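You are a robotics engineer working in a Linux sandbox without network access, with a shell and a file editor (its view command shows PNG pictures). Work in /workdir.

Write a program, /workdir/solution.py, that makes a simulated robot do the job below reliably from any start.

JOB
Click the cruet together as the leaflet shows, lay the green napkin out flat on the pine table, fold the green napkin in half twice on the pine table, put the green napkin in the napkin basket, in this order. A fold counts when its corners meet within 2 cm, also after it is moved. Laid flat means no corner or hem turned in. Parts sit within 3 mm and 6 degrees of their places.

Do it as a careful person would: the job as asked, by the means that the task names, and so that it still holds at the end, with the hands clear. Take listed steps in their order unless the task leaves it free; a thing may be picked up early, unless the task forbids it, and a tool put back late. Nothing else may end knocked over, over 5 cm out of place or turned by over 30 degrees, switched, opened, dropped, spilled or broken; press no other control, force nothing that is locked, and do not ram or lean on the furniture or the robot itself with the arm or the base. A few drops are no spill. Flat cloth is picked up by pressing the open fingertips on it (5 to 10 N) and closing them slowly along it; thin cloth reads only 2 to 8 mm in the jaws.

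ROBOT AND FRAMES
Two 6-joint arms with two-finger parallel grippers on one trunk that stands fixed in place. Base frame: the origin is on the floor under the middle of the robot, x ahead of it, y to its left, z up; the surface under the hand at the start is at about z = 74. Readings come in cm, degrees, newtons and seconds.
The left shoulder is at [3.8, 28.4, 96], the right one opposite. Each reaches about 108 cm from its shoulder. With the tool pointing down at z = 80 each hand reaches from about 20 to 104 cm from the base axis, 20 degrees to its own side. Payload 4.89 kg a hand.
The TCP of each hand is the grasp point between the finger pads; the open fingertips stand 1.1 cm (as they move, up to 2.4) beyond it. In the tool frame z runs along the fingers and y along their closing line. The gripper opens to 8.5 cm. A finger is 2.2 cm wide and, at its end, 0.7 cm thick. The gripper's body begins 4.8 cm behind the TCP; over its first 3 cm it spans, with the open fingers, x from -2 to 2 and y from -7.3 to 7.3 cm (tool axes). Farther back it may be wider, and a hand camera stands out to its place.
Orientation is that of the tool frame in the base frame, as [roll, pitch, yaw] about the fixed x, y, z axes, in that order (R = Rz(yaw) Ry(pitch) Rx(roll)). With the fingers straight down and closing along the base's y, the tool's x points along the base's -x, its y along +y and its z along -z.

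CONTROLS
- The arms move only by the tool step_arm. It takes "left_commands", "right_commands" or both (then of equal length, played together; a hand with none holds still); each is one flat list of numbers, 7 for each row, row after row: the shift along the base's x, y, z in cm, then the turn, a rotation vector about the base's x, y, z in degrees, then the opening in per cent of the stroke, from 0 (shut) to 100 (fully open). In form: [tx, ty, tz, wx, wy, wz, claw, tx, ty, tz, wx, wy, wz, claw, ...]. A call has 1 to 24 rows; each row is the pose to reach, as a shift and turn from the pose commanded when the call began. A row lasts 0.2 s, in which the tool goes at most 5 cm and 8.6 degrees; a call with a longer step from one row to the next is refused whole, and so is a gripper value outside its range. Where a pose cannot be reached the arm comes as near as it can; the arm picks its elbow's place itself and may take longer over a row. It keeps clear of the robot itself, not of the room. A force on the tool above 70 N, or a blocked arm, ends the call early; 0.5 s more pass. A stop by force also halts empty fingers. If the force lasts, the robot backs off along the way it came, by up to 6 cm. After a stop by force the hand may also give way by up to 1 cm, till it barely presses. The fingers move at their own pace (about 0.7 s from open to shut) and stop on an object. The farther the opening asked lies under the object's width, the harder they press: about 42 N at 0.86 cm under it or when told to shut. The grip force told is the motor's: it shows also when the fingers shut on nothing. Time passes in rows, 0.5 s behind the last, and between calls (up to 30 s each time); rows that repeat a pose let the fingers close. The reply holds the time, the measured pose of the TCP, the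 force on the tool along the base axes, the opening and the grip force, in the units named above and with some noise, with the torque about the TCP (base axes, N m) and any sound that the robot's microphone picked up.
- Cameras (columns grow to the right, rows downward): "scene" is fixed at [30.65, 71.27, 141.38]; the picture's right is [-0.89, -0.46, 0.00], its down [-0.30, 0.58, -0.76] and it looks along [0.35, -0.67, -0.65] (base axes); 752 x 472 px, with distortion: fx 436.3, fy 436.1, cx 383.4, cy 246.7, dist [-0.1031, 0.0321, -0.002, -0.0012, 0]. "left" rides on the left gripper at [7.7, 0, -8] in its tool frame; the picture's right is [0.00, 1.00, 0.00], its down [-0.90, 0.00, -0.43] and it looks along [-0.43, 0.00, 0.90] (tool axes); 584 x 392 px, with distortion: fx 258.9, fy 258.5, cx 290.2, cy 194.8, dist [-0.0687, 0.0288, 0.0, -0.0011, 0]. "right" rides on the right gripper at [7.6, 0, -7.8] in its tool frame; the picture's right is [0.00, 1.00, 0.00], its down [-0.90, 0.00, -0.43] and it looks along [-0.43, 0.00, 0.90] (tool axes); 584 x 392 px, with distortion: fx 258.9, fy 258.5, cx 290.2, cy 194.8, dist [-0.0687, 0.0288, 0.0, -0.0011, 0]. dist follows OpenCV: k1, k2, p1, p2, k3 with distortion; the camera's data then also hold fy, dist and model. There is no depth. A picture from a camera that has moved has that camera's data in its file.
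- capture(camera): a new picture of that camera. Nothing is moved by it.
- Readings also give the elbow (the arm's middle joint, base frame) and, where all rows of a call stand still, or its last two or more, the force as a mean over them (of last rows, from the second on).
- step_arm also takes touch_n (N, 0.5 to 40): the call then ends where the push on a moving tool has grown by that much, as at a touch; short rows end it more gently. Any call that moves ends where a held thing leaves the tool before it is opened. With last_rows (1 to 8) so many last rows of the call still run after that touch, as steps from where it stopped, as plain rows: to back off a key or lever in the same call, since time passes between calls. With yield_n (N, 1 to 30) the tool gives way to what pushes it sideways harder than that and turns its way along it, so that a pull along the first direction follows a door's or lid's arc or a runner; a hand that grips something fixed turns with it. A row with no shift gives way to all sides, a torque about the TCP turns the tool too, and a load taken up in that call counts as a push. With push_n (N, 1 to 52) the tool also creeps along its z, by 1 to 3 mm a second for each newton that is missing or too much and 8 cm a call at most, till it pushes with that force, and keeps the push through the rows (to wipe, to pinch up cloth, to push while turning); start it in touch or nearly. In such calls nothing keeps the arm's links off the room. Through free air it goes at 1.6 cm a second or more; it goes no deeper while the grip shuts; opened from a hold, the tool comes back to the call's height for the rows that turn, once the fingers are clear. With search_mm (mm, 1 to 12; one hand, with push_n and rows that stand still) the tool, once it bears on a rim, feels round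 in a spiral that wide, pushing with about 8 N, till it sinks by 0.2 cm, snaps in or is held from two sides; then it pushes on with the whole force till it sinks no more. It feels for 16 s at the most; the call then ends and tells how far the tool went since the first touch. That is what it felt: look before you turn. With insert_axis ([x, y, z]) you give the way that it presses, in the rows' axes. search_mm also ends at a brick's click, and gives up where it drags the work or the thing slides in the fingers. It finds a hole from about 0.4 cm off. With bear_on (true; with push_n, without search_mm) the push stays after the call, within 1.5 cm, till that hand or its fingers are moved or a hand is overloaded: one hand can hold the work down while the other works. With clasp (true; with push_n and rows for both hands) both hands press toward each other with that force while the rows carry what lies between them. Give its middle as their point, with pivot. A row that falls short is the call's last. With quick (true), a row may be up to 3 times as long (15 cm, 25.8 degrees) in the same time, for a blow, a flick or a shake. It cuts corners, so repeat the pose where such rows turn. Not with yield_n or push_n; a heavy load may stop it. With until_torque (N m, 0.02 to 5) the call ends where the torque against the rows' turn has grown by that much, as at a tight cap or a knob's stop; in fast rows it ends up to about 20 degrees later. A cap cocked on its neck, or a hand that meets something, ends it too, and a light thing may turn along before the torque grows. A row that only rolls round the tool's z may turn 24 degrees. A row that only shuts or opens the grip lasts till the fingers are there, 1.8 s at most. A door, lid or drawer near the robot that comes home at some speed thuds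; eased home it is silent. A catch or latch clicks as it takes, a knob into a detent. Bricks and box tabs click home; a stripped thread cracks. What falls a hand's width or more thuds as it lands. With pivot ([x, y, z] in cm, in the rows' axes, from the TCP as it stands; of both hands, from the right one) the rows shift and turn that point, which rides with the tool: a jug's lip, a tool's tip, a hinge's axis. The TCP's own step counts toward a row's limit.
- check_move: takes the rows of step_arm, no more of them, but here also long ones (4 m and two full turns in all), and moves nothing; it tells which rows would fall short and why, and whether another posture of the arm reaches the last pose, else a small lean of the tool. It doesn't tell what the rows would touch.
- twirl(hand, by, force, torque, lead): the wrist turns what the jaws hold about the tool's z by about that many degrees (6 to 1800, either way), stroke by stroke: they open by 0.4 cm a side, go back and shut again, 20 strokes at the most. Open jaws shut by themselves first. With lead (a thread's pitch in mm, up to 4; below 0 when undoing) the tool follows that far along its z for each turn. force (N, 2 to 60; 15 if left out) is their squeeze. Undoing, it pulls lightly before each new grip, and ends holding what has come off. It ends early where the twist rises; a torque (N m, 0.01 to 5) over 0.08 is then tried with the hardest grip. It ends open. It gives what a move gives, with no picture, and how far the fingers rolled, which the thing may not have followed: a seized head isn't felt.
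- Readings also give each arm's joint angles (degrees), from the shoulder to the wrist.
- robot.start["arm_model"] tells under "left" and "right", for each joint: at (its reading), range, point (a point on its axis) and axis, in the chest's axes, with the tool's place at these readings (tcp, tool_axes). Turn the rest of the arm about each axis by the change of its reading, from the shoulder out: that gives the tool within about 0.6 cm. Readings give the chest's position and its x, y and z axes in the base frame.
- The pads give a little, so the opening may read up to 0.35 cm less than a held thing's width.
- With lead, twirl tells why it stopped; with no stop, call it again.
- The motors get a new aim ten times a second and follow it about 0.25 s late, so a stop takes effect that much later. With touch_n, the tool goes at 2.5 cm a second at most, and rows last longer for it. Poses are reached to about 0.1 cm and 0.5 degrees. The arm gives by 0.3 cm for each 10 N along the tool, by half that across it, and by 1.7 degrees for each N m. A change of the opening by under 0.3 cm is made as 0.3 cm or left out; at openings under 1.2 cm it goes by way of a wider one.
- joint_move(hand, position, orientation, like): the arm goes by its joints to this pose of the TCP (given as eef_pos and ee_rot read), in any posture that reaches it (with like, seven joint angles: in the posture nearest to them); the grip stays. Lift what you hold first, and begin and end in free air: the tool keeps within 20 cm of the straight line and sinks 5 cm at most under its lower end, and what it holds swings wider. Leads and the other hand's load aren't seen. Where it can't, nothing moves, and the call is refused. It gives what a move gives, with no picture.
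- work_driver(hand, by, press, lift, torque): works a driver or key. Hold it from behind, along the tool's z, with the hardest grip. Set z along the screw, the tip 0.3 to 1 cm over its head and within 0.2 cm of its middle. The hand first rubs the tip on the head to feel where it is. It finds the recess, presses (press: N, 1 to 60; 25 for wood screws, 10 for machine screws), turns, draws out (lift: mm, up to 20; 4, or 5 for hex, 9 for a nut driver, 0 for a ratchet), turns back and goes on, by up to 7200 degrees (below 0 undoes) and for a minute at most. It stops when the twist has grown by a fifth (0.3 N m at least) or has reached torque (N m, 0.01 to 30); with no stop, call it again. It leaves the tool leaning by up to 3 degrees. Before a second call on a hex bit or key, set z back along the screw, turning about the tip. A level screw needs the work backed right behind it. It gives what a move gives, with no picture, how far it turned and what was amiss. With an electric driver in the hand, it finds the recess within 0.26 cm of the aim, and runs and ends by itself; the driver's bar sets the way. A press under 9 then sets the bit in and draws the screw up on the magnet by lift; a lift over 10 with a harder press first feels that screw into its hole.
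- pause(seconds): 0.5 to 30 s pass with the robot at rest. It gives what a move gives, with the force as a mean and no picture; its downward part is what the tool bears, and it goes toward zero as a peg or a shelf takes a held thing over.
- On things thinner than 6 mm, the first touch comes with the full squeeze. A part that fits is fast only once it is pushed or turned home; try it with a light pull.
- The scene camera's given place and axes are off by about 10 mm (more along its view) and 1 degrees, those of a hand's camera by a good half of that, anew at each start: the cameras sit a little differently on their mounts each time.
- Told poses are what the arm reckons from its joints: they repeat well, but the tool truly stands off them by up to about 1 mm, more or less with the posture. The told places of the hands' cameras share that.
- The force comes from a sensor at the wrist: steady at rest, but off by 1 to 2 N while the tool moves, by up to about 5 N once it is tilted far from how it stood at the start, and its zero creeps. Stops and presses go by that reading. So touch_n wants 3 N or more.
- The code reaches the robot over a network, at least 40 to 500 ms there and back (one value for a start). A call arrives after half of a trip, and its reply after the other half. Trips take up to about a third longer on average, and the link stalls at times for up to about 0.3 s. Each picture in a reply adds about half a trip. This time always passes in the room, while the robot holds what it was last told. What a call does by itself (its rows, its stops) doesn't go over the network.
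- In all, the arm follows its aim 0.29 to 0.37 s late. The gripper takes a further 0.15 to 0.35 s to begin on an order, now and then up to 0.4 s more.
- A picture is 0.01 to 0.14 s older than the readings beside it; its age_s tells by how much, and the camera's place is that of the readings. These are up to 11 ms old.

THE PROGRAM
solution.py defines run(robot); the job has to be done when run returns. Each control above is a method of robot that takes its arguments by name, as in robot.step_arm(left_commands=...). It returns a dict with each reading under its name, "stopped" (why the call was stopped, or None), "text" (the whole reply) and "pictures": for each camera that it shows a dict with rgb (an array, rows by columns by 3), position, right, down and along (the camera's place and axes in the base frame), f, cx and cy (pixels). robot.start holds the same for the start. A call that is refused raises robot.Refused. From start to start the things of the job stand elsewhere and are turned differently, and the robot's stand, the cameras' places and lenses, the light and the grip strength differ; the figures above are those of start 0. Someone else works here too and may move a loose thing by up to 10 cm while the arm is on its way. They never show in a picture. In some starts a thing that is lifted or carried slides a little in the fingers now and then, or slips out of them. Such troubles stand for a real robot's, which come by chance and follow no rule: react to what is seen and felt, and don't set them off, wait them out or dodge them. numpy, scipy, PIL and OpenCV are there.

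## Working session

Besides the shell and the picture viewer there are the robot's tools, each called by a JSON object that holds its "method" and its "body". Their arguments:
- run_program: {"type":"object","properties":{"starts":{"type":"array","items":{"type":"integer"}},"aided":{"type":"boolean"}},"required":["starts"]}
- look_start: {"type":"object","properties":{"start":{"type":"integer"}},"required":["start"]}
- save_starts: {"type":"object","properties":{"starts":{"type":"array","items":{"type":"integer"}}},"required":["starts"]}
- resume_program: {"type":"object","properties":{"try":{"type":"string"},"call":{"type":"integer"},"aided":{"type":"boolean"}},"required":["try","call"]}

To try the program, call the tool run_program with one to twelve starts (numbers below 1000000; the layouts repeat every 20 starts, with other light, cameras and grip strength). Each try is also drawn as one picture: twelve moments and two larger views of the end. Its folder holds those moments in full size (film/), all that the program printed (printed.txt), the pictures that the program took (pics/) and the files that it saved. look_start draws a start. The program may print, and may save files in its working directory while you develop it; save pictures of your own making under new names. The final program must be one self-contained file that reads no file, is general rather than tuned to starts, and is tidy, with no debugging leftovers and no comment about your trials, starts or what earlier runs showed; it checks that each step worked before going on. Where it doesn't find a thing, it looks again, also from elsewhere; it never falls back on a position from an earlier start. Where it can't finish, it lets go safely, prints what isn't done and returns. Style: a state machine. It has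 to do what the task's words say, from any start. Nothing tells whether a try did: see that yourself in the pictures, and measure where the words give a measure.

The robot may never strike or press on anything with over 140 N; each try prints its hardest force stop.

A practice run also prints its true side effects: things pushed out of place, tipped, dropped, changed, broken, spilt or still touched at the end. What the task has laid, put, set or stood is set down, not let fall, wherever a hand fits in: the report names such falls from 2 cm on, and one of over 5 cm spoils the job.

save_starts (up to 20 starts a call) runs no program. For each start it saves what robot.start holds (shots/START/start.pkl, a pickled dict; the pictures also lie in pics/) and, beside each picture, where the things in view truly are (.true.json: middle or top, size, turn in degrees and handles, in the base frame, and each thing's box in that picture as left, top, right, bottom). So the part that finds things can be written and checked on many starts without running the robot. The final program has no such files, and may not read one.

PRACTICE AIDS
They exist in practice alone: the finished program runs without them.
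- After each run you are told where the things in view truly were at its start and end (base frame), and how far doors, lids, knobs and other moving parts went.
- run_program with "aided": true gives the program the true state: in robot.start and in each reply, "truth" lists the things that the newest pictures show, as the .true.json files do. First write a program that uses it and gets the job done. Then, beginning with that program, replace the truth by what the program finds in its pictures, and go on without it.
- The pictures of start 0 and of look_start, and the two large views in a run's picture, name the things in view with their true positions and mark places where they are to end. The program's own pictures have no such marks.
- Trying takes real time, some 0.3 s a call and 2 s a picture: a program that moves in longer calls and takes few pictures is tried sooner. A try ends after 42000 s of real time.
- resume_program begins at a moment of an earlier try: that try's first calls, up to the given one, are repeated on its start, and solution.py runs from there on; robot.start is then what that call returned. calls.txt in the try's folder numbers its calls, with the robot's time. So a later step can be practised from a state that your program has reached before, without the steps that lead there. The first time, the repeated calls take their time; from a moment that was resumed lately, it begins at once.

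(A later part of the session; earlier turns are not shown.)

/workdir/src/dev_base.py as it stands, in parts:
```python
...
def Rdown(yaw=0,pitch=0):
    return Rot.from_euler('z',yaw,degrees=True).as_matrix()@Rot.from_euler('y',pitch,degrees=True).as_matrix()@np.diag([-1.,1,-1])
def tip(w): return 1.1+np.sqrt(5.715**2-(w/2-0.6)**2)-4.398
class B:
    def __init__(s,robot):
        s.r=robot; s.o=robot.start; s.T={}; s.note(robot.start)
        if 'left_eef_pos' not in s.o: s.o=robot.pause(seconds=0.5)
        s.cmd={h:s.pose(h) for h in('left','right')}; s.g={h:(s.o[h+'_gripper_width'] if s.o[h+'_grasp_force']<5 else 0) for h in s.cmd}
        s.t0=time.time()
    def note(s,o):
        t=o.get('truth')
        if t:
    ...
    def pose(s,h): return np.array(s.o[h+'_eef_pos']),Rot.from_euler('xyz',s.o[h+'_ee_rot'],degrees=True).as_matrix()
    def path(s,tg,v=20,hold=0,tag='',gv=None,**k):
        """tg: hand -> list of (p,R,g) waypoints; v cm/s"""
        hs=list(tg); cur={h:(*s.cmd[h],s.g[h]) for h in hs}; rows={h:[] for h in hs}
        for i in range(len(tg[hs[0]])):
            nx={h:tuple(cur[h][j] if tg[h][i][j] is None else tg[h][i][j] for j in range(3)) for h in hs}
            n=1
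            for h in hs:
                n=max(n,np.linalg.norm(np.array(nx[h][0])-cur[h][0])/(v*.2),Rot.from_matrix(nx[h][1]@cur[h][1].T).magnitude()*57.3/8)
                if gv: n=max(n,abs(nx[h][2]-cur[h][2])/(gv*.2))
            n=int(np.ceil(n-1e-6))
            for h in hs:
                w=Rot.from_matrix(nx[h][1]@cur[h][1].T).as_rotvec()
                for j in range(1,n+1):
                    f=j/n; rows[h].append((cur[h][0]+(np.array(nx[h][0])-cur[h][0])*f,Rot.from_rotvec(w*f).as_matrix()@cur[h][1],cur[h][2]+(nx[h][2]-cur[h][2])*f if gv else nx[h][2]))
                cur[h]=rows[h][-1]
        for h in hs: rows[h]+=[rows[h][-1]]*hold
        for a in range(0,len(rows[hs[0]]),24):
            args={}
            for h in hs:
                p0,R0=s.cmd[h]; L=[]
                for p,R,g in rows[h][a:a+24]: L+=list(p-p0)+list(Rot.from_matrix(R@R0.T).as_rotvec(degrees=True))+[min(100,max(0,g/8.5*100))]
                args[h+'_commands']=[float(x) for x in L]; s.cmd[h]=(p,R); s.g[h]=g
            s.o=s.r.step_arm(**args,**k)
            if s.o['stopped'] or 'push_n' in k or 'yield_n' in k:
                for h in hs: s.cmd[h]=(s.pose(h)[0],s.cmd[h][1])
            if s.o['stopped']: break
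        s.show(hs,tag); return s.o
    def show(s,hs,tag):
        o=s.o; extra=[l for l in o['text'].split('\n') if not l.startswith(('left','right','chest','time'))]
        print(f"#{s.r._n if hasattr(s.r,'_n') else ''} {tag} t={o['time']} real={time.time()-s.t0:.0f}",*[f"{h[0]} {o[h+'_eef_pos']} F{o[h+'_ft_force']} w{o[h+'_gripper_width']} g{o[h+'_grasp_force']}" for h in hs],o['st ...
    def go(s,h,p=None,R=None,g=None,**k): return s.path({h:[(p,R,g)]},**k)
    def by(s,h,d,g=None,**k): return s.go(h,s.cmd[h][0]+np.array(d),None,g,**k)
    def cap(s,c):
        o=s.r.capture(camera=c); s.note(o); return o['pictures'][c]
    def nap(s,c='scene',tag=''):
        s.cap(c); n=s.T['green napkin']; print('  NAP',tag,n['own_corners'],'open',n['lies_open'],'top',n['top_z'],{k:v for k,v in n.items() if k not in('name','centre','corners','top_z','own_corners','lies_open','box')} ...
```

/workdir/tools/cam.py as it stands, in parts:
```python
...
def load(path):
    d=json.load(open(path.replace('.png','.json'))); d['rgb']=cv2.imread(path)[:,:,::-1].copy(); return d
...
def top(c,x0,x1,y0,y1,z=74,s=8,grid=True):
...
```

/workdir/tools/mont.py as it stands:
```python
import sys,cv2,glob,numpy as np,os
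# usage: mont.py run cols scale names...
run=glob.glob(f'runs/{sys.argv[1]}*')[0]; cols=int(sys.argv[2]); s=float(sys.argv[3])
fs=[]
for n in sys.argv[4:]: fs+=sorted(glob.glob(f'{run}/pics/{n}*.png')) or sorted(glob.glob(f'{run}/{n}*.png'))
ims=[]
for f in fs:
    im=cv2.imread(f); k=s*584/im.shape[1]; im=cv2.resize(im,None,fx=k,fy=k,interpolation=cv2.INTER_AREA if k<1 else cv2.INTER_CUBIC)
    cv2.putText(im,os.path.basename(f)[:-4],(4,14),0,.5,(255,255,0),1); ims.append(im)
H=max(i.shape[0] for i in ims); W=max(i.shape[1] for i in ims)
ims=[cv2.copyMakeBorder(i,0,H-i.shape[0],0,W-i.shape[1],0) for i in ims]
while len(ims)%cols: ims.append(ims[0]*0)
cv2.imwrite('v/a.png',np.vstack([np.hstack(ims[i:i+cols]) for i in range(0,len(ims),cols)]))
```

View /workdir/v/a.png

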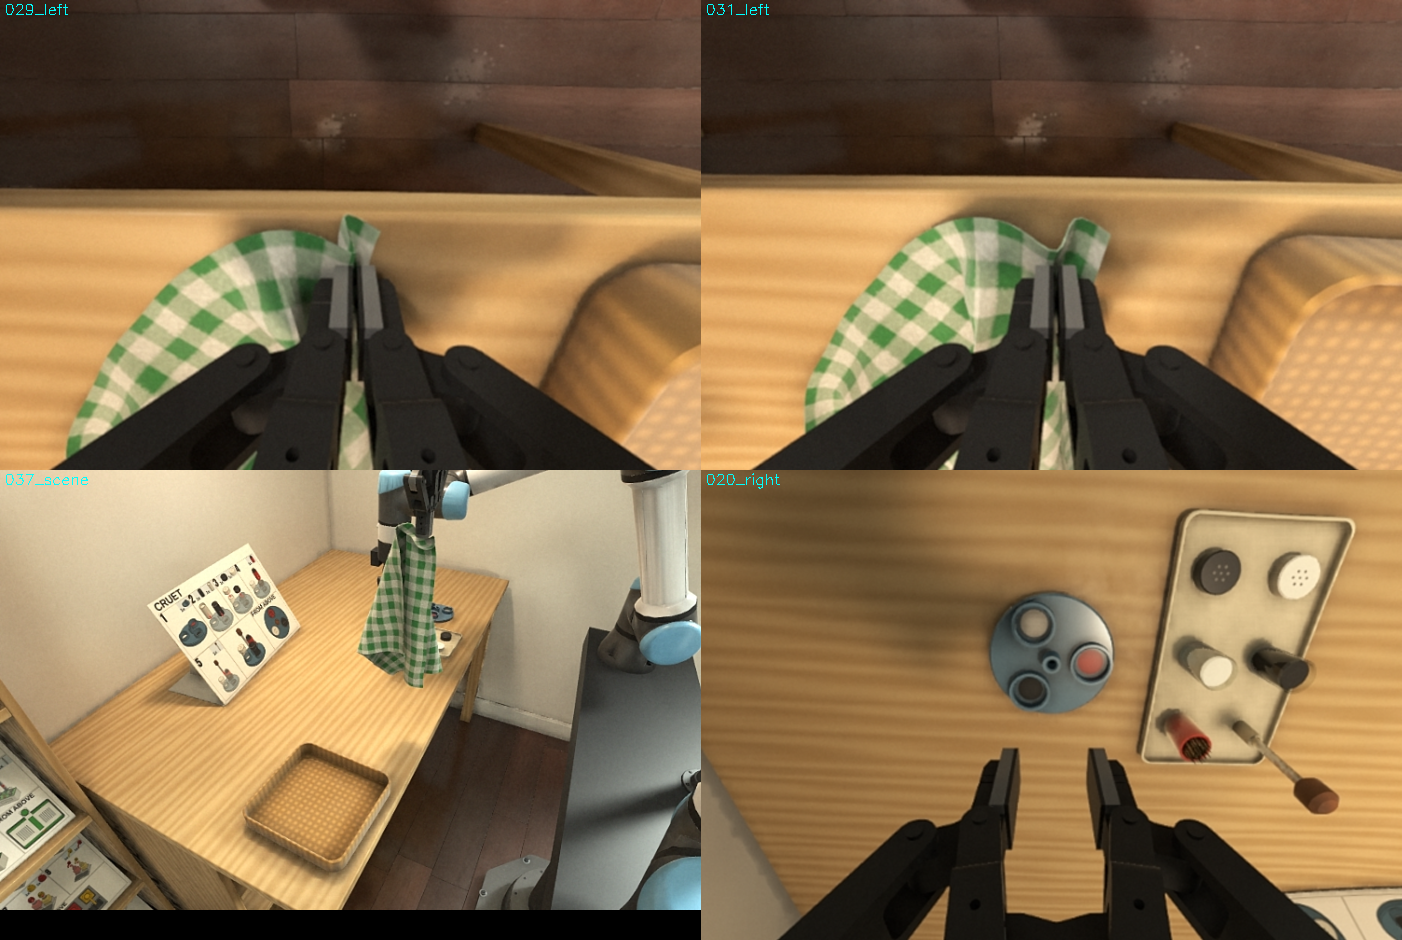

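```bash
cd /workdir; python3 -c "
import sys; sys.path.insert(0,'tools')
from cam import *
a=top(load('runs/002_start0/pics/023_left.png'),44,76,-4,20,z=75,s=24)
b=cv2.resize(cv2.imread('runs/003_start0/pics/037_scene.png')[30:250,350:510],None,fx=768/220,fy=768/220,interpolation=cv2.INTER_CUBIC)
cv2.imwrite('v/a.png',np.hstack([a,b[:a.shape[0]]]))
"
```

```text
(no output)
```

View /workdir/v/a.png

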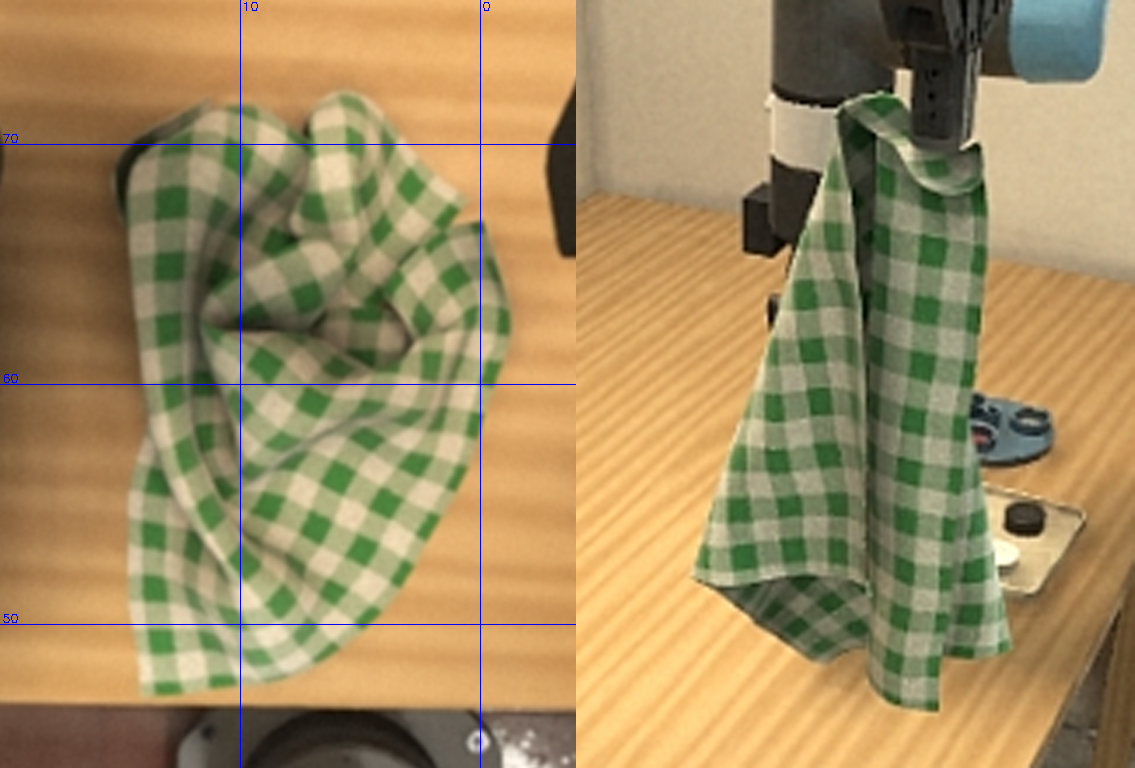

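```bash
cd /workdir; python3 - <<'EOF'
s=open('src/dev_base.py').read()
s=s.replace("extra=[l for l in o['text'].split('\\n') if not l.startswith(('left','right','chest','time'))]","extra=[l[:200] for l in o['text'].split('\\n') if not l.startswith(('left','right','chest','time','stopped'))]").replace("o['stopped'] or '',extra","(o['stopped'] or '')[:70],extra")
s+='''
def yawto(d,cur=0):
    """yaw with closing line along d, nearest to cur"""
    y=np.degrees(np.arctan2(d[1],d[0]))-90
    return (y-cur+90)%180-90+cur
def move_stand(b):
    T=b.T; s=np.array(T['cruet stand']['centre']); t=np.array(T['cruet tray']['centre'])
    b.path({'right':[([s[0],s[1],92],Rdown(),2.5),([s[0],s[1],78.7],None,None)]},v=24)
    b.go('right',g=0)
    b.path({'right':[([s[0],s[1],80.5],None,None),([t[0]+20,s[1],80.5],None,None),([t[0]+20,t[1]-19,80.5],None,None),([t[0]+5,t[1]-19,80.5],None,None),([t[0]+5,t[1]-19,78.7],None,None)]},v=24)
    b.go('right',g=3); b.by('right',[0,0,22],v=24)
def pinch(b,ps,w=3.0,f=7,rows=3):
    """ps: hand->(xy,yaw)"""
    b.path({h:[([*p,88],Rdown(y),w),([*p,74.5+tip(w)],None,None)] for h,(p,y) in ps.items()},v=24)
    b.path({h:[(None,None,None)] for h in ps},hold=2,push_n=f,tag='push')
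    b.path({h:[(None,None,0)] for h in ps},gv=w/rows/.2,hold=1,push_n=f,tag='pinch')
def look(b,c,other=True,tag=''):
    tg={'left':[([c[0]+3,c[1],101],Rdown(0,15),8.5)]}
    if other: tg['right']=[([c[0],c[1]-35,101],Rdown(),8.5)]
    b.path(tg,v=24); return b.nap('left',tag)
'''
open('src/dev_base.py','w').write(s)
EOF
cat > src/x2.py <<'EOF'
def run(robot):
    b=B(robot); T=b.T
    xe=T['pine table']['top'][0]-40; yc=T['napkin basket']['centre'][1]-11-24
    var={47.5:0,42.5:1,37.5:2}[xe]
    move_stand(b)
    c=b.nap()
    if var in(0,2):
        u=np.array([1,-1])/2**.5
        pinch(b,{'left':(c[3,:2]+u*(2.2 if var==0 else 3.2),yawto(u))})
        b.cap('left')
        b.by('left',[0,0,42],v=24,tag='lift')
        b.go('left',[xe+36,yc,117],Rdown(yawto(u)+45),v=20,hold=3); b.nap()
        b.path({'left':[([xe+36,yc,106],None,None),([xe+14,yc,84],None,None),([xe+4,yc,77],None,None)]},v=15)
        b.go('left',g=3); b.by('left',[0,0,10])
        c=look(b,[xe+22,yc])
        # tail corner next
        u=c[3,:2]-c[1,:2]; u/=np.linalg.norm(u)
        pinch(b,{'left':(c[1,:2]+u*2.5,yawto(u,45))})
        b.cap('left')
        b.by('left',[0,0,42],v=24,tag='lift')
        b.go('left',[xe+2,yc,117],v=20,hold=3); b.nap()
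        b.path({'left':[([xe+2,yc,106],None,None),([xe+28,yc,84],None,None),([xe+40,yc,77],None,None)]},v=15)
        b.go('left',g=3); b.by('left',[0,0,10])
        c=look(b,[xe+22,yc])
    else:
        pinch(b,{'left':(c[3,:2]+[1.4,-1.6],yawto([1,0],-45)),'right':(c[2,:2]+[-1.6,1.3],yawto([0,1]))})
        b.cap('left'); b.cap('right')
        b.path({h:[(b.cmd[h][0]+[0,0,32],None,None)] for h in b.cmd},v=20,tag='lift'); b.nap()
        b.path({'left':[([xe+34,yc+11,108],Rdown(-90),None)],'right':[([xe+34,yc-11,108],Rdown(-90),None)]},hold=3); b.nap()
        b.path({h:[([xe+34,yc+s*11,100],None,None),([xe+14,yc+s*11,80],None,None),([xe+6,yc+s*11,77],None,None)] for h,s in(('left',1),('right',-1))},v=15)
        b.nap()
        b.path({h:[(None,None,3)] for h in b.cmd}); b.path({h:[(b.cmd[h][0]+[0,0,12],None,None)] for h in b.cmd})
        c=look(b,[xe+20,yc])
EOF
cat src/dev_base.py src/x2.py > solution.py
```

```text
(no output)
```

{"method": "run_program", "body": {"starts": [0,17,3], "aided": true}}

```text
start 0: the program ran to its end; ended at 64 s after 30 calls; force stops 0; side effects: none; picture: runs/004_start0/film.png
truly, at the start (base frame, cm): cruet stand middle [55.7, -12.3, 75.5], turned -4.0 degrees; cruet salt pot middle [63.7, -38.4, 76.9], turned -92.0 degrees; cruet pepper pot middle [63.9, -31.6, 76.9], turned -92.0 degrees; pick holder middle [71.2, -38.7, 77.1], turned -92.0 degrees; cruet handle middle [71.4, -31.9, 80.4], turned -92.0 degrees; white cruet top middle [56.4, -31.3, 75.1], turned -92.0 degrees; black cruet top middle [56.2, -38.1, 75.1], turned -92.0 degrees; green napkin middle [62.0, 8.2, 75.6], its own corners [[72.2, 11.2, 75.0], [68.3, 0.2, 74.1], [66.8, 0.4, 77.2], [47.0, 13.9, 74.1]], 38% lying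 open; pine table top [87.5, -20.5, 74.0], turned -90.0 degrees; linen basket top [59.5, 32.0, 74.5], turned -92.0 degrees; cruet tray middle [63.8, -35.0, 75.7], turned -92.0 degrees; napkin basket middle [59.5, 32.0, 76.0], turned -92.0 degrees
truly, at the end (base frame, cm): cruet stand middle [68.8, -54.0, 75.5], turned -4.0 degrees; cruet salt pot middle [63.7, -38.4, 76.9], turned -92.0 degrees; cruet pepper pot middle [63.9, -31.6, 76.9], turned -92.0 degrees; pick holder middle [71.2, -38.7, 77.1], turned -92.0 degrees; cruet handle middle [71.4, -31.9, 80.4], turned -92.0 degrees; white cruet top middle [56.4, -31.3, 75.1], turned -92.0 degrees; black cruet top middle [56.2, -38.1, 75.1], turned -92.0 degrees; green napkin middle [58.9, 2.5, 74.9], its own corners [[66.9, 3.2, 74.1], [72.1, -1.6, 74.1], [64.0, 3.3, 76.1], [44.5, 2.6, 69.9]], 45% lying open; pine table top [87.5, -20.5, 74.0], turned -90.0 degrees; linen basket top [59.5, 32.0, 74.5], turned -92.0 degrees; cruet tray middle [63.8, -35.0, 75.7], turned -92.0 degrees; cruet leaflet middle [108.6, -3.0, 87.3], turned -84.0 degrees; napkin basket middle [59.5, 32.0, 76.0], turned -92.0 degrees
#2  t=2.4 real=5 r [55.66, -12.24, 78.76] F[0.5, -0.2, 0.8] w2.48 g0.0  
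#3  t=3.8 real=9 r [55.69, -12.37, 78.74] F[0.3, 0.5, 0.8] w1.6 g41.8  
#4  t=8.7 real=26 r [68.79, -54.0, 78.72] F[0.0, 0.7, -1.7] w1.6 g41.1  
#5  t=10.1 real=30 r [68.81, -53.99, 78.72] F[0.4, 0.4, 0.2] w3.04 g0.0  
#6  t=11.9 real=33 r [68.79, -53.96, 100.68] F[-0.1, 0.6, -0.6] w3.04 g0.0  
  NAP  [[72.2, 11.2, 75.0], [68.3, 0.2, 74.1], [66.8, 0.4, 77.2], [47.0, 13.9, 74.1]] open 0.38 top 79.2 {}
#8  t=14.7 real=42 l [48.56, 12.35, 76.87] F[0.2, -0.1, 0.0] w3.04 g0.0  
#9 push t=16.0 real=51 l [48.57, 12.33, 76.46] F[-1.6, 0.4, 8.6] w3.04 g0.8  
#10 pinch t=18.8 real=70 l [48.62, 12.33, 76.53] F[-0.7, -1.3, 9.4] w0.2 g24.8  
#12 lift t=21.6 real=94 l [48.51, 12.37, 118.23] F[0.2, -0.7, -0.3] w0.2 g24.5  
#13  t=24.1 real=110 l [73.94, 1.17, 117.1] F[-0.2, -0.3, 0.4] w0.2 g24.6  
  NAP  [[66.5, 7.6, 91.5], [72.8, 0.2, 77.2], [75.3, -7.5, 90.5], [73.5, 1.3, 113.7]] open 0.16 top 115.6 {}
#15  t=29.1 real=149 l [41.94, 1.2, 77.08] F[0.3, -0.2, 0.3] w0.2 g24.5  
#16  t=30.5 real=157 l [41.94, 1.19, 77.09] F[0.3, -0.3, 0.2] w3.01 g0.0  
#17  t=31.9 real=162 l [41.9, 1.23, 87.06] F[0.0, -0.6, -0.2] w3.01 g0.2  
#18  t=35.1 real=168 l [62.9, 1.24, 101.08] F[0.1, 0.3, -0.8] w8.51 g0.0 r [69.51, -38.04, 101.01] F[0.0, 0.0, -0.2] w8.51 g0.1  
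  NAP  [[66.7, 3.2, 74.1], [73.6, -0.7, 74.1], [65.1, 1.5, 76.0], [44.3, 2.0, 69.7]] open 0.48 top 77.7 {}
#20  t=38.9 real=177 l [61.56, 3.72, 76.96] F[0.2, -0.2, 0.2] w3.04 g0.1  
#21 push t=40.2 real=188 l [61.62, 3.76, 76.53] F[-1.1, 0.6, 9.2] w3.08 g0.8  
#22 pinch t=47.4 real=264 l [61.61, 3.71, 76.58] F[0.4, -1.7, 6.9] w0.04 g1.9  
#24 lift t=50.2 real=279 l [61.54, 3.73, 118.24] F[-0.2, -0.2, -0.4] w0.0 g0.0  
#25  t=52.3 real=283 l [49.46, -2.95, 116.63] F[0.4, 0.2, 0.0] w0.0 g0.0  
  NAP  [[66.9, 3.2, 74.1], [72.1, -1.6, 74.1], [64.0, 3.3, 76.1], [44.5, 2.6, 69.9]] open 0.45 top 77.3 {}
#27  t=57.5 real=294 l [87.08, -2.92, 76.83] F[0.1, -0.4, -0.1] w0.0 g0.0  
#28  t=59.1 real=298 l [87.07, -2.91, 76.79] F[-0.2, -0.7, -0.1] w3.01 g0.1  
#29  t=60.3 real=300 l [86.87, -2.86, 81.32] F[-0.1, -0.5, -0.2] w3.01 g0.0  
#30  t=63.3 real=306 l [71.85, -2.82, 95.28] F[0.4, 0.1, -1.0] w8.51 g0.0 r [69.52, -38.02, 101.0] F[0.1, 0.5, 0.0] w8.51 g0.0  
  NAP  [[66.9, 3.2, 74.1], [72.1, -1.6, 74.1], [64.0, 3.3, 76.1], [44.5, 2.6, 69.9]] open 0.45 top 77.3 {}

start 17: the program ran to its end; ended at 43 s after 21 calls; force stops 0; side effects: none; picture: runs/004_start17/film.png
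truly, at the start (base frame, cm): cruet stand middle [52.8, -18.6, 75.5], turned -87.0 degrees; cruet salt pot middle [56.9, -37.6, 76.9], turned -94.0 degrees; cruet pepper pot middle [57.4, -30.8, 76.9], turned -94.0 degrees; pick holder middle [64.4, -38.1, 77.1], turned -94.0 degrees; cruet handle middle [64.9, -31.4, 80.4], turned -94.0 degrees; white cruet top middle [49.9, -30.3, 75.1], turned -94.0 degrees; black cruet top middle [49.4, -37.0, 75.1], turned -94.0 degrees; green napkin middle [57.0, 8.2, 75.6], its own corners [[67.2, 11.2, 75.0], [63.3, 0.2, 74.1], [61.8, 0.4, 77.2], [42.0, 13.9, 74.1]], 38% lying open; pine table top [82.5, -20.5, 74.0], turned -90.0 degrees; linen basket top [56.7, 32.5, 74.5], turned -90.0 degrees; napkin basket middle [56.7, 32.5, 76.0], turned -90.0 degrees; cruet tray middle [57.2, -34.2, 75.7], turned -94.0 degrees
truly, at the end (base frame, cm): cruet stand middle [62.2, -53.2, 75.5], turned -82.0 degrees; cruet salt pot middle [56.9, -37.6, 76.9], turned -94.0 degrees; cruet pepper pot middle [57.4, -30.8, 76.9], turned -94.0 degrees; pick holder middle [64.4, -38.1, 77.1], turned -94.0 degrees; cruet handle middle [64.9, -31.4, 80.4], turned -94.0 degrees; white cruet top middle [49.9, -30.3, 75.1], turned -94.0 degrees; black cruet top middle [49.4, -37.0, 75.1], turned -94.0 degrees; green napkin middle [60.1, -2.1, 74.4], its own corners [[76.1, 11.1, 74.1], [64.9, -13.4, 74.1], [46.7, -15.5, 75.5], [47.2, 10.3, 74.1]], 85% lying open; pine table top [82.5, -20.5, 74.0], turned -90.0 degrees; linen basket top [56.7, 32.5, 74.5], turned -90.0 degrees; cruet tray middle [57.2, -34.2, 75.7], turned -94.0 degrees; napkin basket middle [56.7, 32.5, 76.0], turned -90.0 degrees
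#2  t=2.2 real=4 r [52.8, -18.6, 78.71] F[-0.6, 0.7, 0.6] w2.45 g0.1  
#3  t=3.8 real=9 r [52.78, -18.6, 78.69] F[-0.5, 0.9, 0.6] w1.6 g34.5  
#4  t=8.6 real=25 r [62.22, -53.21, 78.81] F[-0.1, -0.1, -0.3] w1.55 g35.0  
#5  t=10.1 real=30 r [62.21, -53.19, 78.72] F[0.4, 0.2, 0.1] w3.05 g0.1  
#6  t=11.9 real=33 r [62.18, -53.15, 100.71] F[-0.4, 0.2, -0.2] w3.05 g0.0  
  NAP  [[67.2, 11.2, 75.0], [63.3, 0.2, 74.1], [61.8, 0.4, 77.2], [42.0, 13.9, 74.1]] open 0.38 top 79.2 {}
#8  t=15.9 real=44 l [43.41, 12.31, 76.92] F[-0.6, 0.1, 0.3] w3.05 g0.0 r [60.18, 1.76, 76.88] F[-0.3, 0.8, 0.1] w3.05 g0.0  
#9 push t=17.4 real=56 l [43.36, 12.29, 76.45] F[-0.8, 0.5, 5.7] w3.05 g0.1 r [60.22, 1.77, 76.46] F[-1.0, 0.7, 8.4] w3.05 g0.6  
#10 pinch t=24.8 real=135 l [43.41, 12.31, 76.53] F[-0.8, 1.3, 8.4] w0.15 g33.8 r [60.22, 1.82, 76.51] F[-0.3, 0.6, 7.6] w0.2 g15.2  
#13 lift t=27.6 real=164 l [43.33, 12.29, 108.37] F[0.0, 0.7, 0.0] w0.15 g34.4 r [60.21, 1.73, 108.11] F[0.7, 1.2, -0.1] w0.2 g15.4  
  NAP  [[47.2, 19.8, 80.7], [62.9, 0.6, 82.9], [62.3, 1.7, 106.2], [43.3, 13.6, 105.9]] open 0.19 top 107.3 {}
#15  t=31.7 real=203 l [76.42, 8.52, 107.84] F[-0.1, -0.1, -0.1] w0.15 g34.3 r [76.47, -13.61, 107.64] F[0.4, 0.3, 0.4] w0.2 g14.9  
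  NAP  [[77.6, 11.7, 79.5], [77.4, -15.4, 82.1], [76.5, -15.8, 105.6], [76.4, 9.9, 105.4]] open 0.17 top 106.8 {}
#17  t=36.0 real=246 l [48.47, 8.49, 76.88] F[0.6, 0.5, 0.5] w0.15 g34.4 r [48.48, -13.63, 76.68] F[-0.1, 0.3, 0.3] w0.2 g14.5  
  NAP  [[76.1, 11.1, 74.1], [64.9, -13.4, 74.1], [48.4, -15.7, 74.6], [48.5, 9.8, 74.4]] open 0.82 top 76.2 {}
#19  t=37.9 real=261 l [48.5, 8.49, 76.88] F[0.5, 0.1, 0.3] w3.05 g0.1 r [48.47, -13.63, 76.7] F[0.4, 0.4, -0.3] w3.0 g0.1  
#20  t=39.3 real=267 l [48.42, 8.56, 88.89] F[0.0, 0.2, -0.2] w3.05 g0.1 r [48.49, -13.63, 88.64] F[-0.3, 0.7, -0.2] w3.0 g0.0  
#21  t=42.5 real=272 l [65.44, -2.46, 100.86] F[-0.2, -0.5, 0.1] w8.53 g0.1 r [62.48, -37.59, 100.68] F[0.6, 1.1, 0.2] w8.53 g0.0  
  NAP  [[76.1, 11.1, 74.1], [64.9, -13.4, 74.1], [46.7, -15.5, 75.5], [47.2, 10.3, 74.1]] open 0.85 top 76.2 {}

start 3: the program ran to its end; ended at 66 s after 30 calls; force stops 0; side effects: none; picture: runs/004_start3/film.png
truly, at the start (base frame, cm): cruet stand middle [53.6, -14.8, 75.5], turned 118.0 degrees; cruet salt pot middle [53.5, -38.4, 76.9], turned -83.0 degrees; cruet pepper pot middle [52.7, -31.6, 76.9], turned -83.0 degrees; pick holder middle [60.9, -37.4, 77.1], turned -83.0 degrees; cruet handle middle [60.1, -30.7, 80.4], turned -83.0 degrees; white cruet top middle [45.2, -32.5, 75.1], turned -83.0 degrees; black cruet top middle [46.0, -39.3, 75.1], turned -83.0 degrees; green napkin middle [52.0, 8.2, 75.6], its own corners [[62.2, 11.2, 75.0], [58.3, 0.2, 74.1], [56.8, 0.4, 77.2], [37.0, 13.9, 74.1]], 38% lying open; pine table top [77.5, -20.5, 74.0], turned -90.0 degrees; linen basket top [51.7, 32.5, 74.5], turned -90.0 degrees; cruet tray middle [53.1, -35.0, 75.7], turned -83.0 degrees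; napkin basket middle [51.7, 32.5, 76.0], turned -90.0 degrees
truly, at the end (base frame, cm): cruet stand middle [58.1, -54.1, 75.5], turned 113.0 degrees; cruet salt pot middle [53.5, -38.4, 76.9], turned -83.0 degrees; cruet pepper pot middle [52.7, -31.6, 76.9], turned -83.0 degrees; pick holder middle [60.9, -37.4, 77.1], turned -83.0 degrees; cruet handle middle [60.1, -30.7, 80.4], turned -83.0 degrees; white cruet top middle [45.2, -32.5, 75.1], turned -83.0 degrees; black cruet top middle [46.0, -39.3, 75.1], turned -83.0 degrees; green napkin middle [57.3, -1.1, 75.1], its own corners [[64.1, 2.9, 74.1], [70.1, -3.5, 74.1], [63.4, 0.7, 75.8], [40.9, -3.8, 74.1]], 44% lying open; pine table top [77.5, -20.5, 74.0], turned -90.0 degrees; linen basket top [51.7, 32.5, 74.5], turned -90.0 degrees; cruet tray middle [53.1, -35.0, 75.7], turned -83.0 degrees; cruet leaflet middle [102.2, -8.9, 87.3], turned -96.0 degrees; napkin basket middle [51.7, 32.5, 76.0], turned -90.0 degrees
#2  t=2.6 real=5 r [53.55, -14.84, 78.71] F[-1.0, 1.1, 2.0] w2.52 g0.3  
#3  t=4.0 real=10 r [53.55, -14.82, 78.73] F[0.2, 1.0, 0.3] w1.51 g29.7  
#4  t=8.9 real=27 r [58.05, -54.07, 78.75] F[-0.9, 0.6, -1.3] w1.48 g29.6  
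#5  t=10.3 real=32 r [58.05, -54.06, 78.74] F[0.1, 0.3, 0.6] w3.04 g0.0  
#6  t=12.2 real=35 r [58.02, -54.05, 100.71] F[-0.5, 0.4, 0.1] w3.04 g0.0  
  NAP  [[62.2, 11.2, 75.0], [58.3, 0.2, 74.1], [56.8, 0.4, 77.2], [37.0, 13.9, 74.1]] open 0.38 top 79.2 {}
#8  t=15.1 real=46 l [39.25, 11.68, 76.88] F[0.2, -0.1, 0.2] w3.04 g0.0  
#9 push t=16.5 real=57 l [39.25, 11.62, 76.47] F[-0.9, 0.2, 7.9] w3.07 g0.5  
#10 pinch t=23.8 real=117 l [39.22, 11.67, 76.58] F[-1.0, 0.2, 1.0] w0.2 g8.2  
#12 lift t=26.7 real=141 l [39.26, 11.63, 118.3] F[-0.3, 0.4, -0.3] w0.2 g7.2  
#13  t=29.6 real=161 l [72.28, -1.98, 116.73] F[-0.2, -0.2, -0.3] w0.2 g7.4  
  NAP  [[67.6, 5.0, 89.8], [72.9, -3.8, 77.8], [74.8, -5.7, 90.5], [71.1, -2.7, 113.2]] open 0.15 top 115.5 {}
#15  t=34.7 real=205 l [40.21, -1.99, 76.8] F[0.8, -0.1, 1.6] w0.2 g7.2  
#16  t=36.1 real=214 l [40.21, -1.99, 76.8] F[0.2, -0.2, 0.2] w2.99 g0.1  
#17  t=37.6 real=221 l [40.24, -1.97, 86.8] F[0.2, 0.6, -0.3] w2.99 g0.0  
#18  t=40.8 real=228 l [61.21, -1.91, 100.76] F[-0.3, -0.6, -0.3] w8.53 g0.0 r [59.46, -37.54, 100.97] F[-1.0, 0.3, -0.5] w8.53 g0.0  
  NAP  [[63.6, 3.2, 74.1], [68.5, -3.7, 74.1], [61.3, 1.2, 76.3], [39.7, -1.4, 74.1]] open 0.43 top 77.3 {}
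#20  t=44.8 real=241 l [64.77, -2.99, 76.72] F[-0.1, 1.1, 3.9] w3.04 g0.6  
#21 push t=46.2 real=252 l [64.8, -2.99, 76.61] F[-0.1, 1.4, 5.4] w3.04 g0.2  
#22 pinch t=48.8 real=271 l [64.77, -3.0, 76.56] F[-1.1, -0.8, 7.0] w0.0 g24.0  
#24 lift t=51.7 real=284 l [64.7, -2.98, 118.31] F[-0.3, 0.3, -0.2] w0.0 g24.0  
#25  t=54.6 real=290 l [39.5, -2.43, 116.73] F[0.6, 0.3, 0.4] w0.0 g24.0  
  NAP  [[64.1, 2.9, 74.1], [70.1, -3.5, 74.1], [63.4, 0.7, 75.8], [40.9, -3.8, 74.1]] open 0.44 top 77.2 {}
#27  t=60.0 real=303 l [77.45, -2.47, 76.76] F[0.1, 0.1, 0.0] w0.0 g23.9  
#28  t=61.4 real=306 l [77.43, -2.48, 76.74] F[-0.1, -0.1, 0.3] w2.99 g0.1  
#29  t=62.8 real=308 l [77.48, -2.48, 86.76] F[0.1, -0.2, -0.3] w2.99 g0.1  
#30  t=65.9 real=315 l [62.48, -2.46, 100.82] F[0.2, -0.2, -0.8] w8.53 g0.0 r [59.45, -37.56, 100.97] F[-0.2, 0.6, 0.2] w8.47 g0.0  
  NAP  [[64.1, 2.9, 74.1], [70.1, -3.5, 74.1], [63.4, 0.7, 75.8], [40.9, -3.8, 74.1]] open 0.44 top 77.2 {}
```

```bash
cd /workdir; ls runs; for r in runs/00[4-6]*; do echo $r; ls $r/pics | grep png | tr '\n' ' '; done
```

```text
002_start0
003_start0
004_start0
004_start17
004_start3
runs/004_start0
000_left.png 000_right.png 000_scene.png 007_scene.png 012_left.png 016_scene.png 022_left.png 028_left.png 031_scene.png 038_left.png runs/004_start17
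000_left.png 000_right.png 000_scene.png 007_scene.png 013_left.png 014_right.png 016_scene.png 018_scene.png 020_scene.png 025_left.png runs/004_start3
000_left.png 000_right.png 000_scene.png 007_scene.png 012_left.png 016_scene.png 022_left.png 027_left.png 031_scene.png 038_left.png 
```

```bash
cd /workdir; python3 tools/mont.py 004_start17 3 0.9 013 014 016 018 020 025; cp v/a.png v/b.png;  python3 tools/mont.py 004_start3 3 0.9 012 016 022 027 038; python3 -c "
import cv2,numpy as np
cv2.imwrite('v/a.png',np.vstack([cv2.imread('v/b.png'),cv2.imread('v/a.png')]))"
```

```text
(no output)
```

View /workdir/v/a.png

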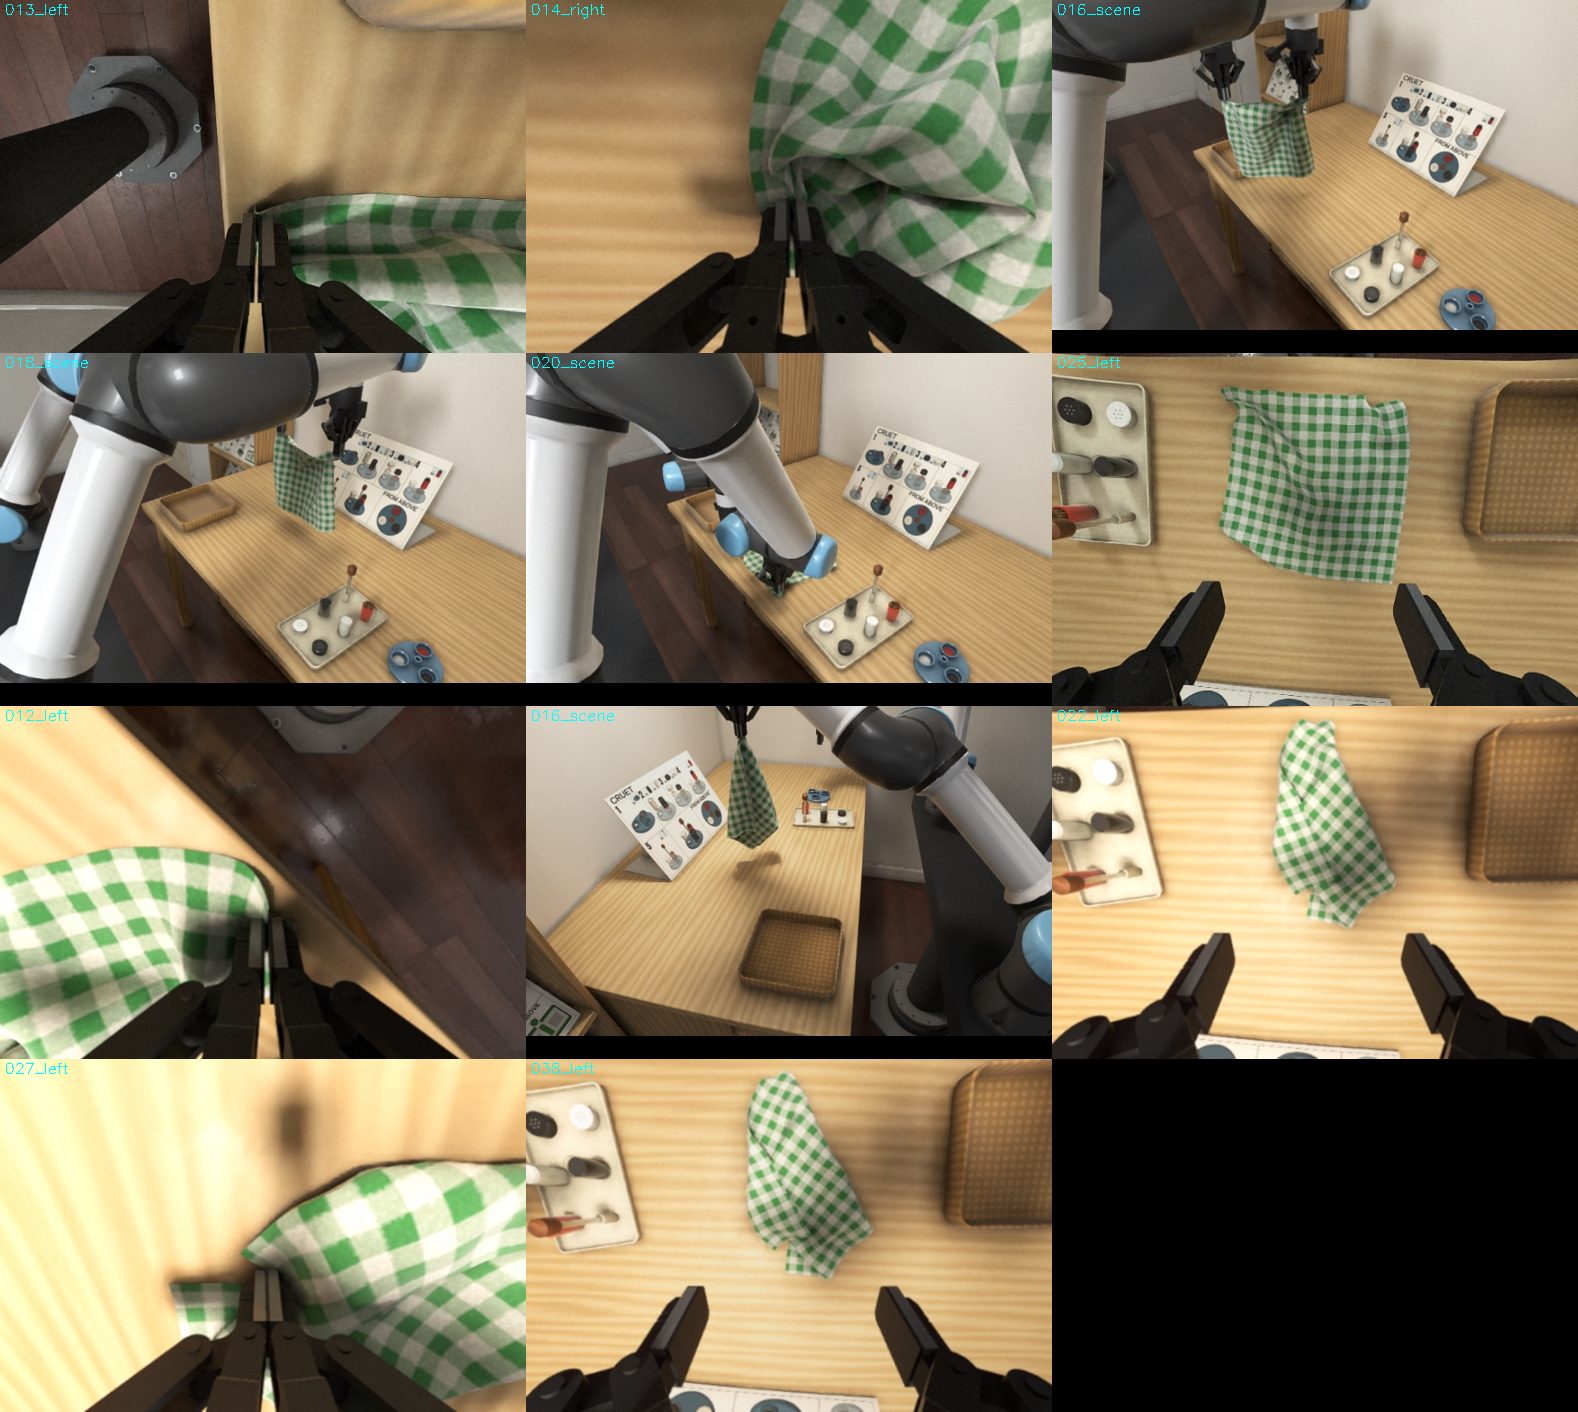

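```bash
cd /workdir
python3 - <<'EOF'
s=open('src/dev_base.py').read()
s=s.replace("class B:","LOG=open('log.txt','w')\ndef log(*a): print(*a,file=LOG,flush=True)\nclass B:")
s=s.replace('print(f"#','log(f"#').replace("print('  NAP'","log('  NAP'")
s=s.replace("""            if s.o['stopped'] or 'push_n' in k or 'yield_n' in k:
                for h in hs: s.cmd[h]=(s.pose(h)[0],s.cmd[h][1])
""","""            for h in hs:
                far=np.linalg.norm(s.pose(h)[0]-s.cmd[h][0])
                if s.o['stopped'] or 'push_n' in k or 'yield_n' in k: s.cmd[h]=(s.pose(h)[0],s.cmd[h][1])
                elif far>1.5: log('SHORT',h,far); s.cmd[h]=s.pose(h)
""")
s=s.replace("""{k:v for k,v in n.items() if k not in('name','centre','corners','top_z','own_corners','lies_open','box')}""","""'d',[round(float(np.linalg.norm(np.array(n['own_corners'][i])-n['own_corners'][j])),1) for i,j in((0,1),(1,2),(2,3),(3,0),(0,2),(1,3))],{k:v for k,v in n.items() if k not in('name','centre','corners','top_z','own_corners','lies_open','box')}""")
s=s[:s.index('def pinch')]+'''
def Rt(yaw,ty=0,tx=0):
    """yaw first, then lean: ty>0 fingers point to +x, tx>0 fingers point to +y"""
    return Rot.from_rotvec([tx,-ty,0],degrees=True).as_matrix()@Rdown(yaw)
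def pinch(b,ps,w=3.0,f=7,rows=3,z=74,up=88):
    """ps: hand->(xy,R)"""
    ps={h:(p,Rdown(y) if np.isscalar(y) else y) for h,(p,y) in ps.items()}
    def at(p,R,hh):
        drop=1.1*abs(R[2,0])
        return np.array([*p,hh+drop])-tip(w)*R[:,2]
    b.path({h:[(at(p,R,up-2),R,w),(at(p,R,z+.5),None,None)] for h,(p,R) in ps.items()},v=24)
    kw={} if all(R[2,2]<-.99 for p,R in ps.values()) else {}
    b.path({h:[(None,None,None)] for h in ps},hold=2,push_n=f,tag='push',**kw)
    b.path({h:[(None,None,0)] for h in ps},gv=w/rows/.2,hold=1,push_n=f,tag='pinch',**kw)
def both(b,d,hs=('left','right'),g=None,**k): return b.path({h:[(b.cmd[h][0]+np.array(d),None,g)] for h in hs},**k)
def look(b,c,other=True,tag=''):
    tg={'left':[([c[0]+3,c[1],101],Rdown(0,15),8.5)]}
    if other: tg['right']=[([c[0],c[1]-35,101],Rdown(),8.5)]
    b.path(tg,v=24); return b.nap('left',tag)
def layout(T):
    return LAY[(T['pine table']['top'][0],T['pine table']['top'][1],round(T['cruet stand']['yaw']))]
def U(v): v=np.array(v,float); return v/np.linalg.norm(v)
'''
import json
LAY={}
for i in range(20):
    th={}
    for c in ('scene','left','right'):
        for t in json.load(open(f'shots/{i}/pics/000_{c}.true.json'))['things']: th[t['name']]=t
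    LAY[(th['pine table']['top'][0],th['pine table']['top'][1],round(th['cruet stand']['yaw']))]=i
s+='LAY='+repr(LAY)+'\n'
open('src/dev_base.py','w').write(s)
EOF
cat > src/x3.py <<'EOF'
S={'left':1,'right':-1}
def run(robot):
    b=B(robot); T=b.T
    xe=T['pine table']['top'][0]-40; bk=np.array(T['napkin basket']['centre']); yc=bk[1]-11-20
    n=layout(T)
    opt,rel,fold={17:('A','un','mid'),3:('A','air','mid'),14:('B','un','mid'),5:('B','air','mid'),
                  6:('A','un','edgeA'),12:('A','un','edgeB'),15:('A','air','edgeAt'),13:('B','un','edgeAt')}[n]
    log(n,opt,rel,fold)
    move_stand(b)
    c=b.nap()
    if opt=='A':
        pinch(b,{'left':(c[3,:2]+[2.2,-2.2],0),'right':(c[2,:2]+[-2.2,1.4],-90)}); yaw=0
    else:
        pinch(b,{'left':(c[3,:2]+[2.6,-1.8],-90+180),'right':(c[2,:2]+[-1.8,1.9],0)}); yaw=90
    both(b,[0,0,31],v=20,tag='lift')
    b.path({h:[([xe+14,yc+s*11,108],Rdown(yaw),None)] for h,s in S.items()})
    b.path({h:[([xe+14,yc+s*14.5,108],None,None)] for h,s in S.items()},v=2,touch_n=3,tag='stretch')
    hw=(b.cmd['left'][0][1]-b.cmd['right'][0][1])/2; log('half',hw); b.nap()
    hw-=0.3
    b.path({h:[([xe+41,yc+s*hw,107],Rt(yaw,25),None)] for h,s in S.items()},hold=2); b.nap()
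    b.path({h:[([xe+40,yc+s*hw,102],None,None),([xe+24,yc+s*hw,84],Rt(yaw,0),None),([xe+16,yc+s*hw,79.5],None,None),([xe+7,yc+s*hw,78],None,None),([xe+6,yc+s*hw,76.8],None,None)] for h,s in S.items()},v=15)
    b.nap()
    if rel=='un':
        both(b,[0,0,0],hold=1,push_n=3,tag='push')
        both(b,[0,0,0],g=4,gv=7,push_n=3,tag='unpinch')
    else: both(b,[0,0,0],g=3)
    both(b,[0,0,10])
    c=look(b,[xe+20,yc],tag='FLAT')[:,:2]
    # c: 0 far-left,1 far-right,2 near-right,3 near-left
    if fold=='mid':
        ml=(c[0]+c[3])/2; mr=(c[1]+c[2])/2; u=U(ml-mr); v=np.array([u[1],-u[0]])
        pinch(b,{'left':(ml-2*u,yawto(v,80)),'right':(mr+2*u,yawto(v,-80))})
        both(b,[0,0,17],v=12); b.nap()
        both(b,[*(v*3),0],v=12)
        b.path({h:[(b.cmd[h][0]+[*(-v*2),-4],None,None),(b.cmd[h][0]+[*(-v*9),-13],None,None),(b.cmd[h][0]+[*(-v*15),-16.4],None,None)] for h in S},v=10)
        both(b,[0,0,0],g=3); both(b,[0,0,10])
    else:
        u=U(c[0]-c[1]); v=np.array([u[1],-u[0]])
        if fold=='edgeB': pl=c[0]-1.8*u-1.4*v; pr=c[1]+1.8*u-1.4*v; yl=yawto(v,80); yr=yawto(v,-80); t0=0; t1=0
        else: pl=c[0]-2.2*u-1.3*v; pr=c[1]+2.2*u-1.3*v; yl=yawto(u,170); yr=yawto(u,-170); t0=0; t1=45 if fold=='edgeAt' else 0
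        pinch(b,{'left':(pl,yl),'right':(pr,yr)})
        tg={}
        for h,p,q,y in(('left',pl,c[3]-2.2*u+1.5*v,yl),('right',pr,c[2]+2.2*u+1.5*v,yr)):
            tg[h]=[]
            for a in np.linspace(0,1,11)[1:]:
                R=Rt(y,t1*a); f=(1-np.cos(np.pi*a))/2; P=np.array([*(p+(q-p)*f),74.1+10*np.sin(np.pi*a)+a*(0.7+(0.7 if t1 else 0))])
                tg[h].append((P-2.4*R[:,2],R,None))
        b.path(tg,v=12); b.nap()
        both(b,[0,0,0],g=3); both(b,[-3,0,10])
    c=look(b,[xe+14,yc],tag='FOLD1')[:,:2]
    q=np.array(T['green napkin']['corners'])[:,:2]; log(q)
    m=np.array(T['green napkin']['centre'])[:2]
    u=U(c[0]+c[3]-c[1]-c[2])
    b.path({'left':[([*m,90],Rdown(yawto(u)),4)]})
    pinch(b,{'left':(m,yawto(u))},w=4,f=9)
    b.by('left',[0,0,17],v=12); b.nap(); b.cap('left')
    p=b.cmd['left'][0]
    b.path({'left':[(p+[*(-u*6),0],None,None),(p+[*(-u*4),-4],None,None),(p+[*(u*3),-13],None,None),(p+[*(u*9),-16.2],None,None)]},v=10)
    b.go('left',g=3); b.by('left',[0,0,10])
    look(b,[xe+14,yc],tag='FOLD2')
EOF
cat src/dev_base.py src/x3.py > solution.py
```

```text
(no output)
```

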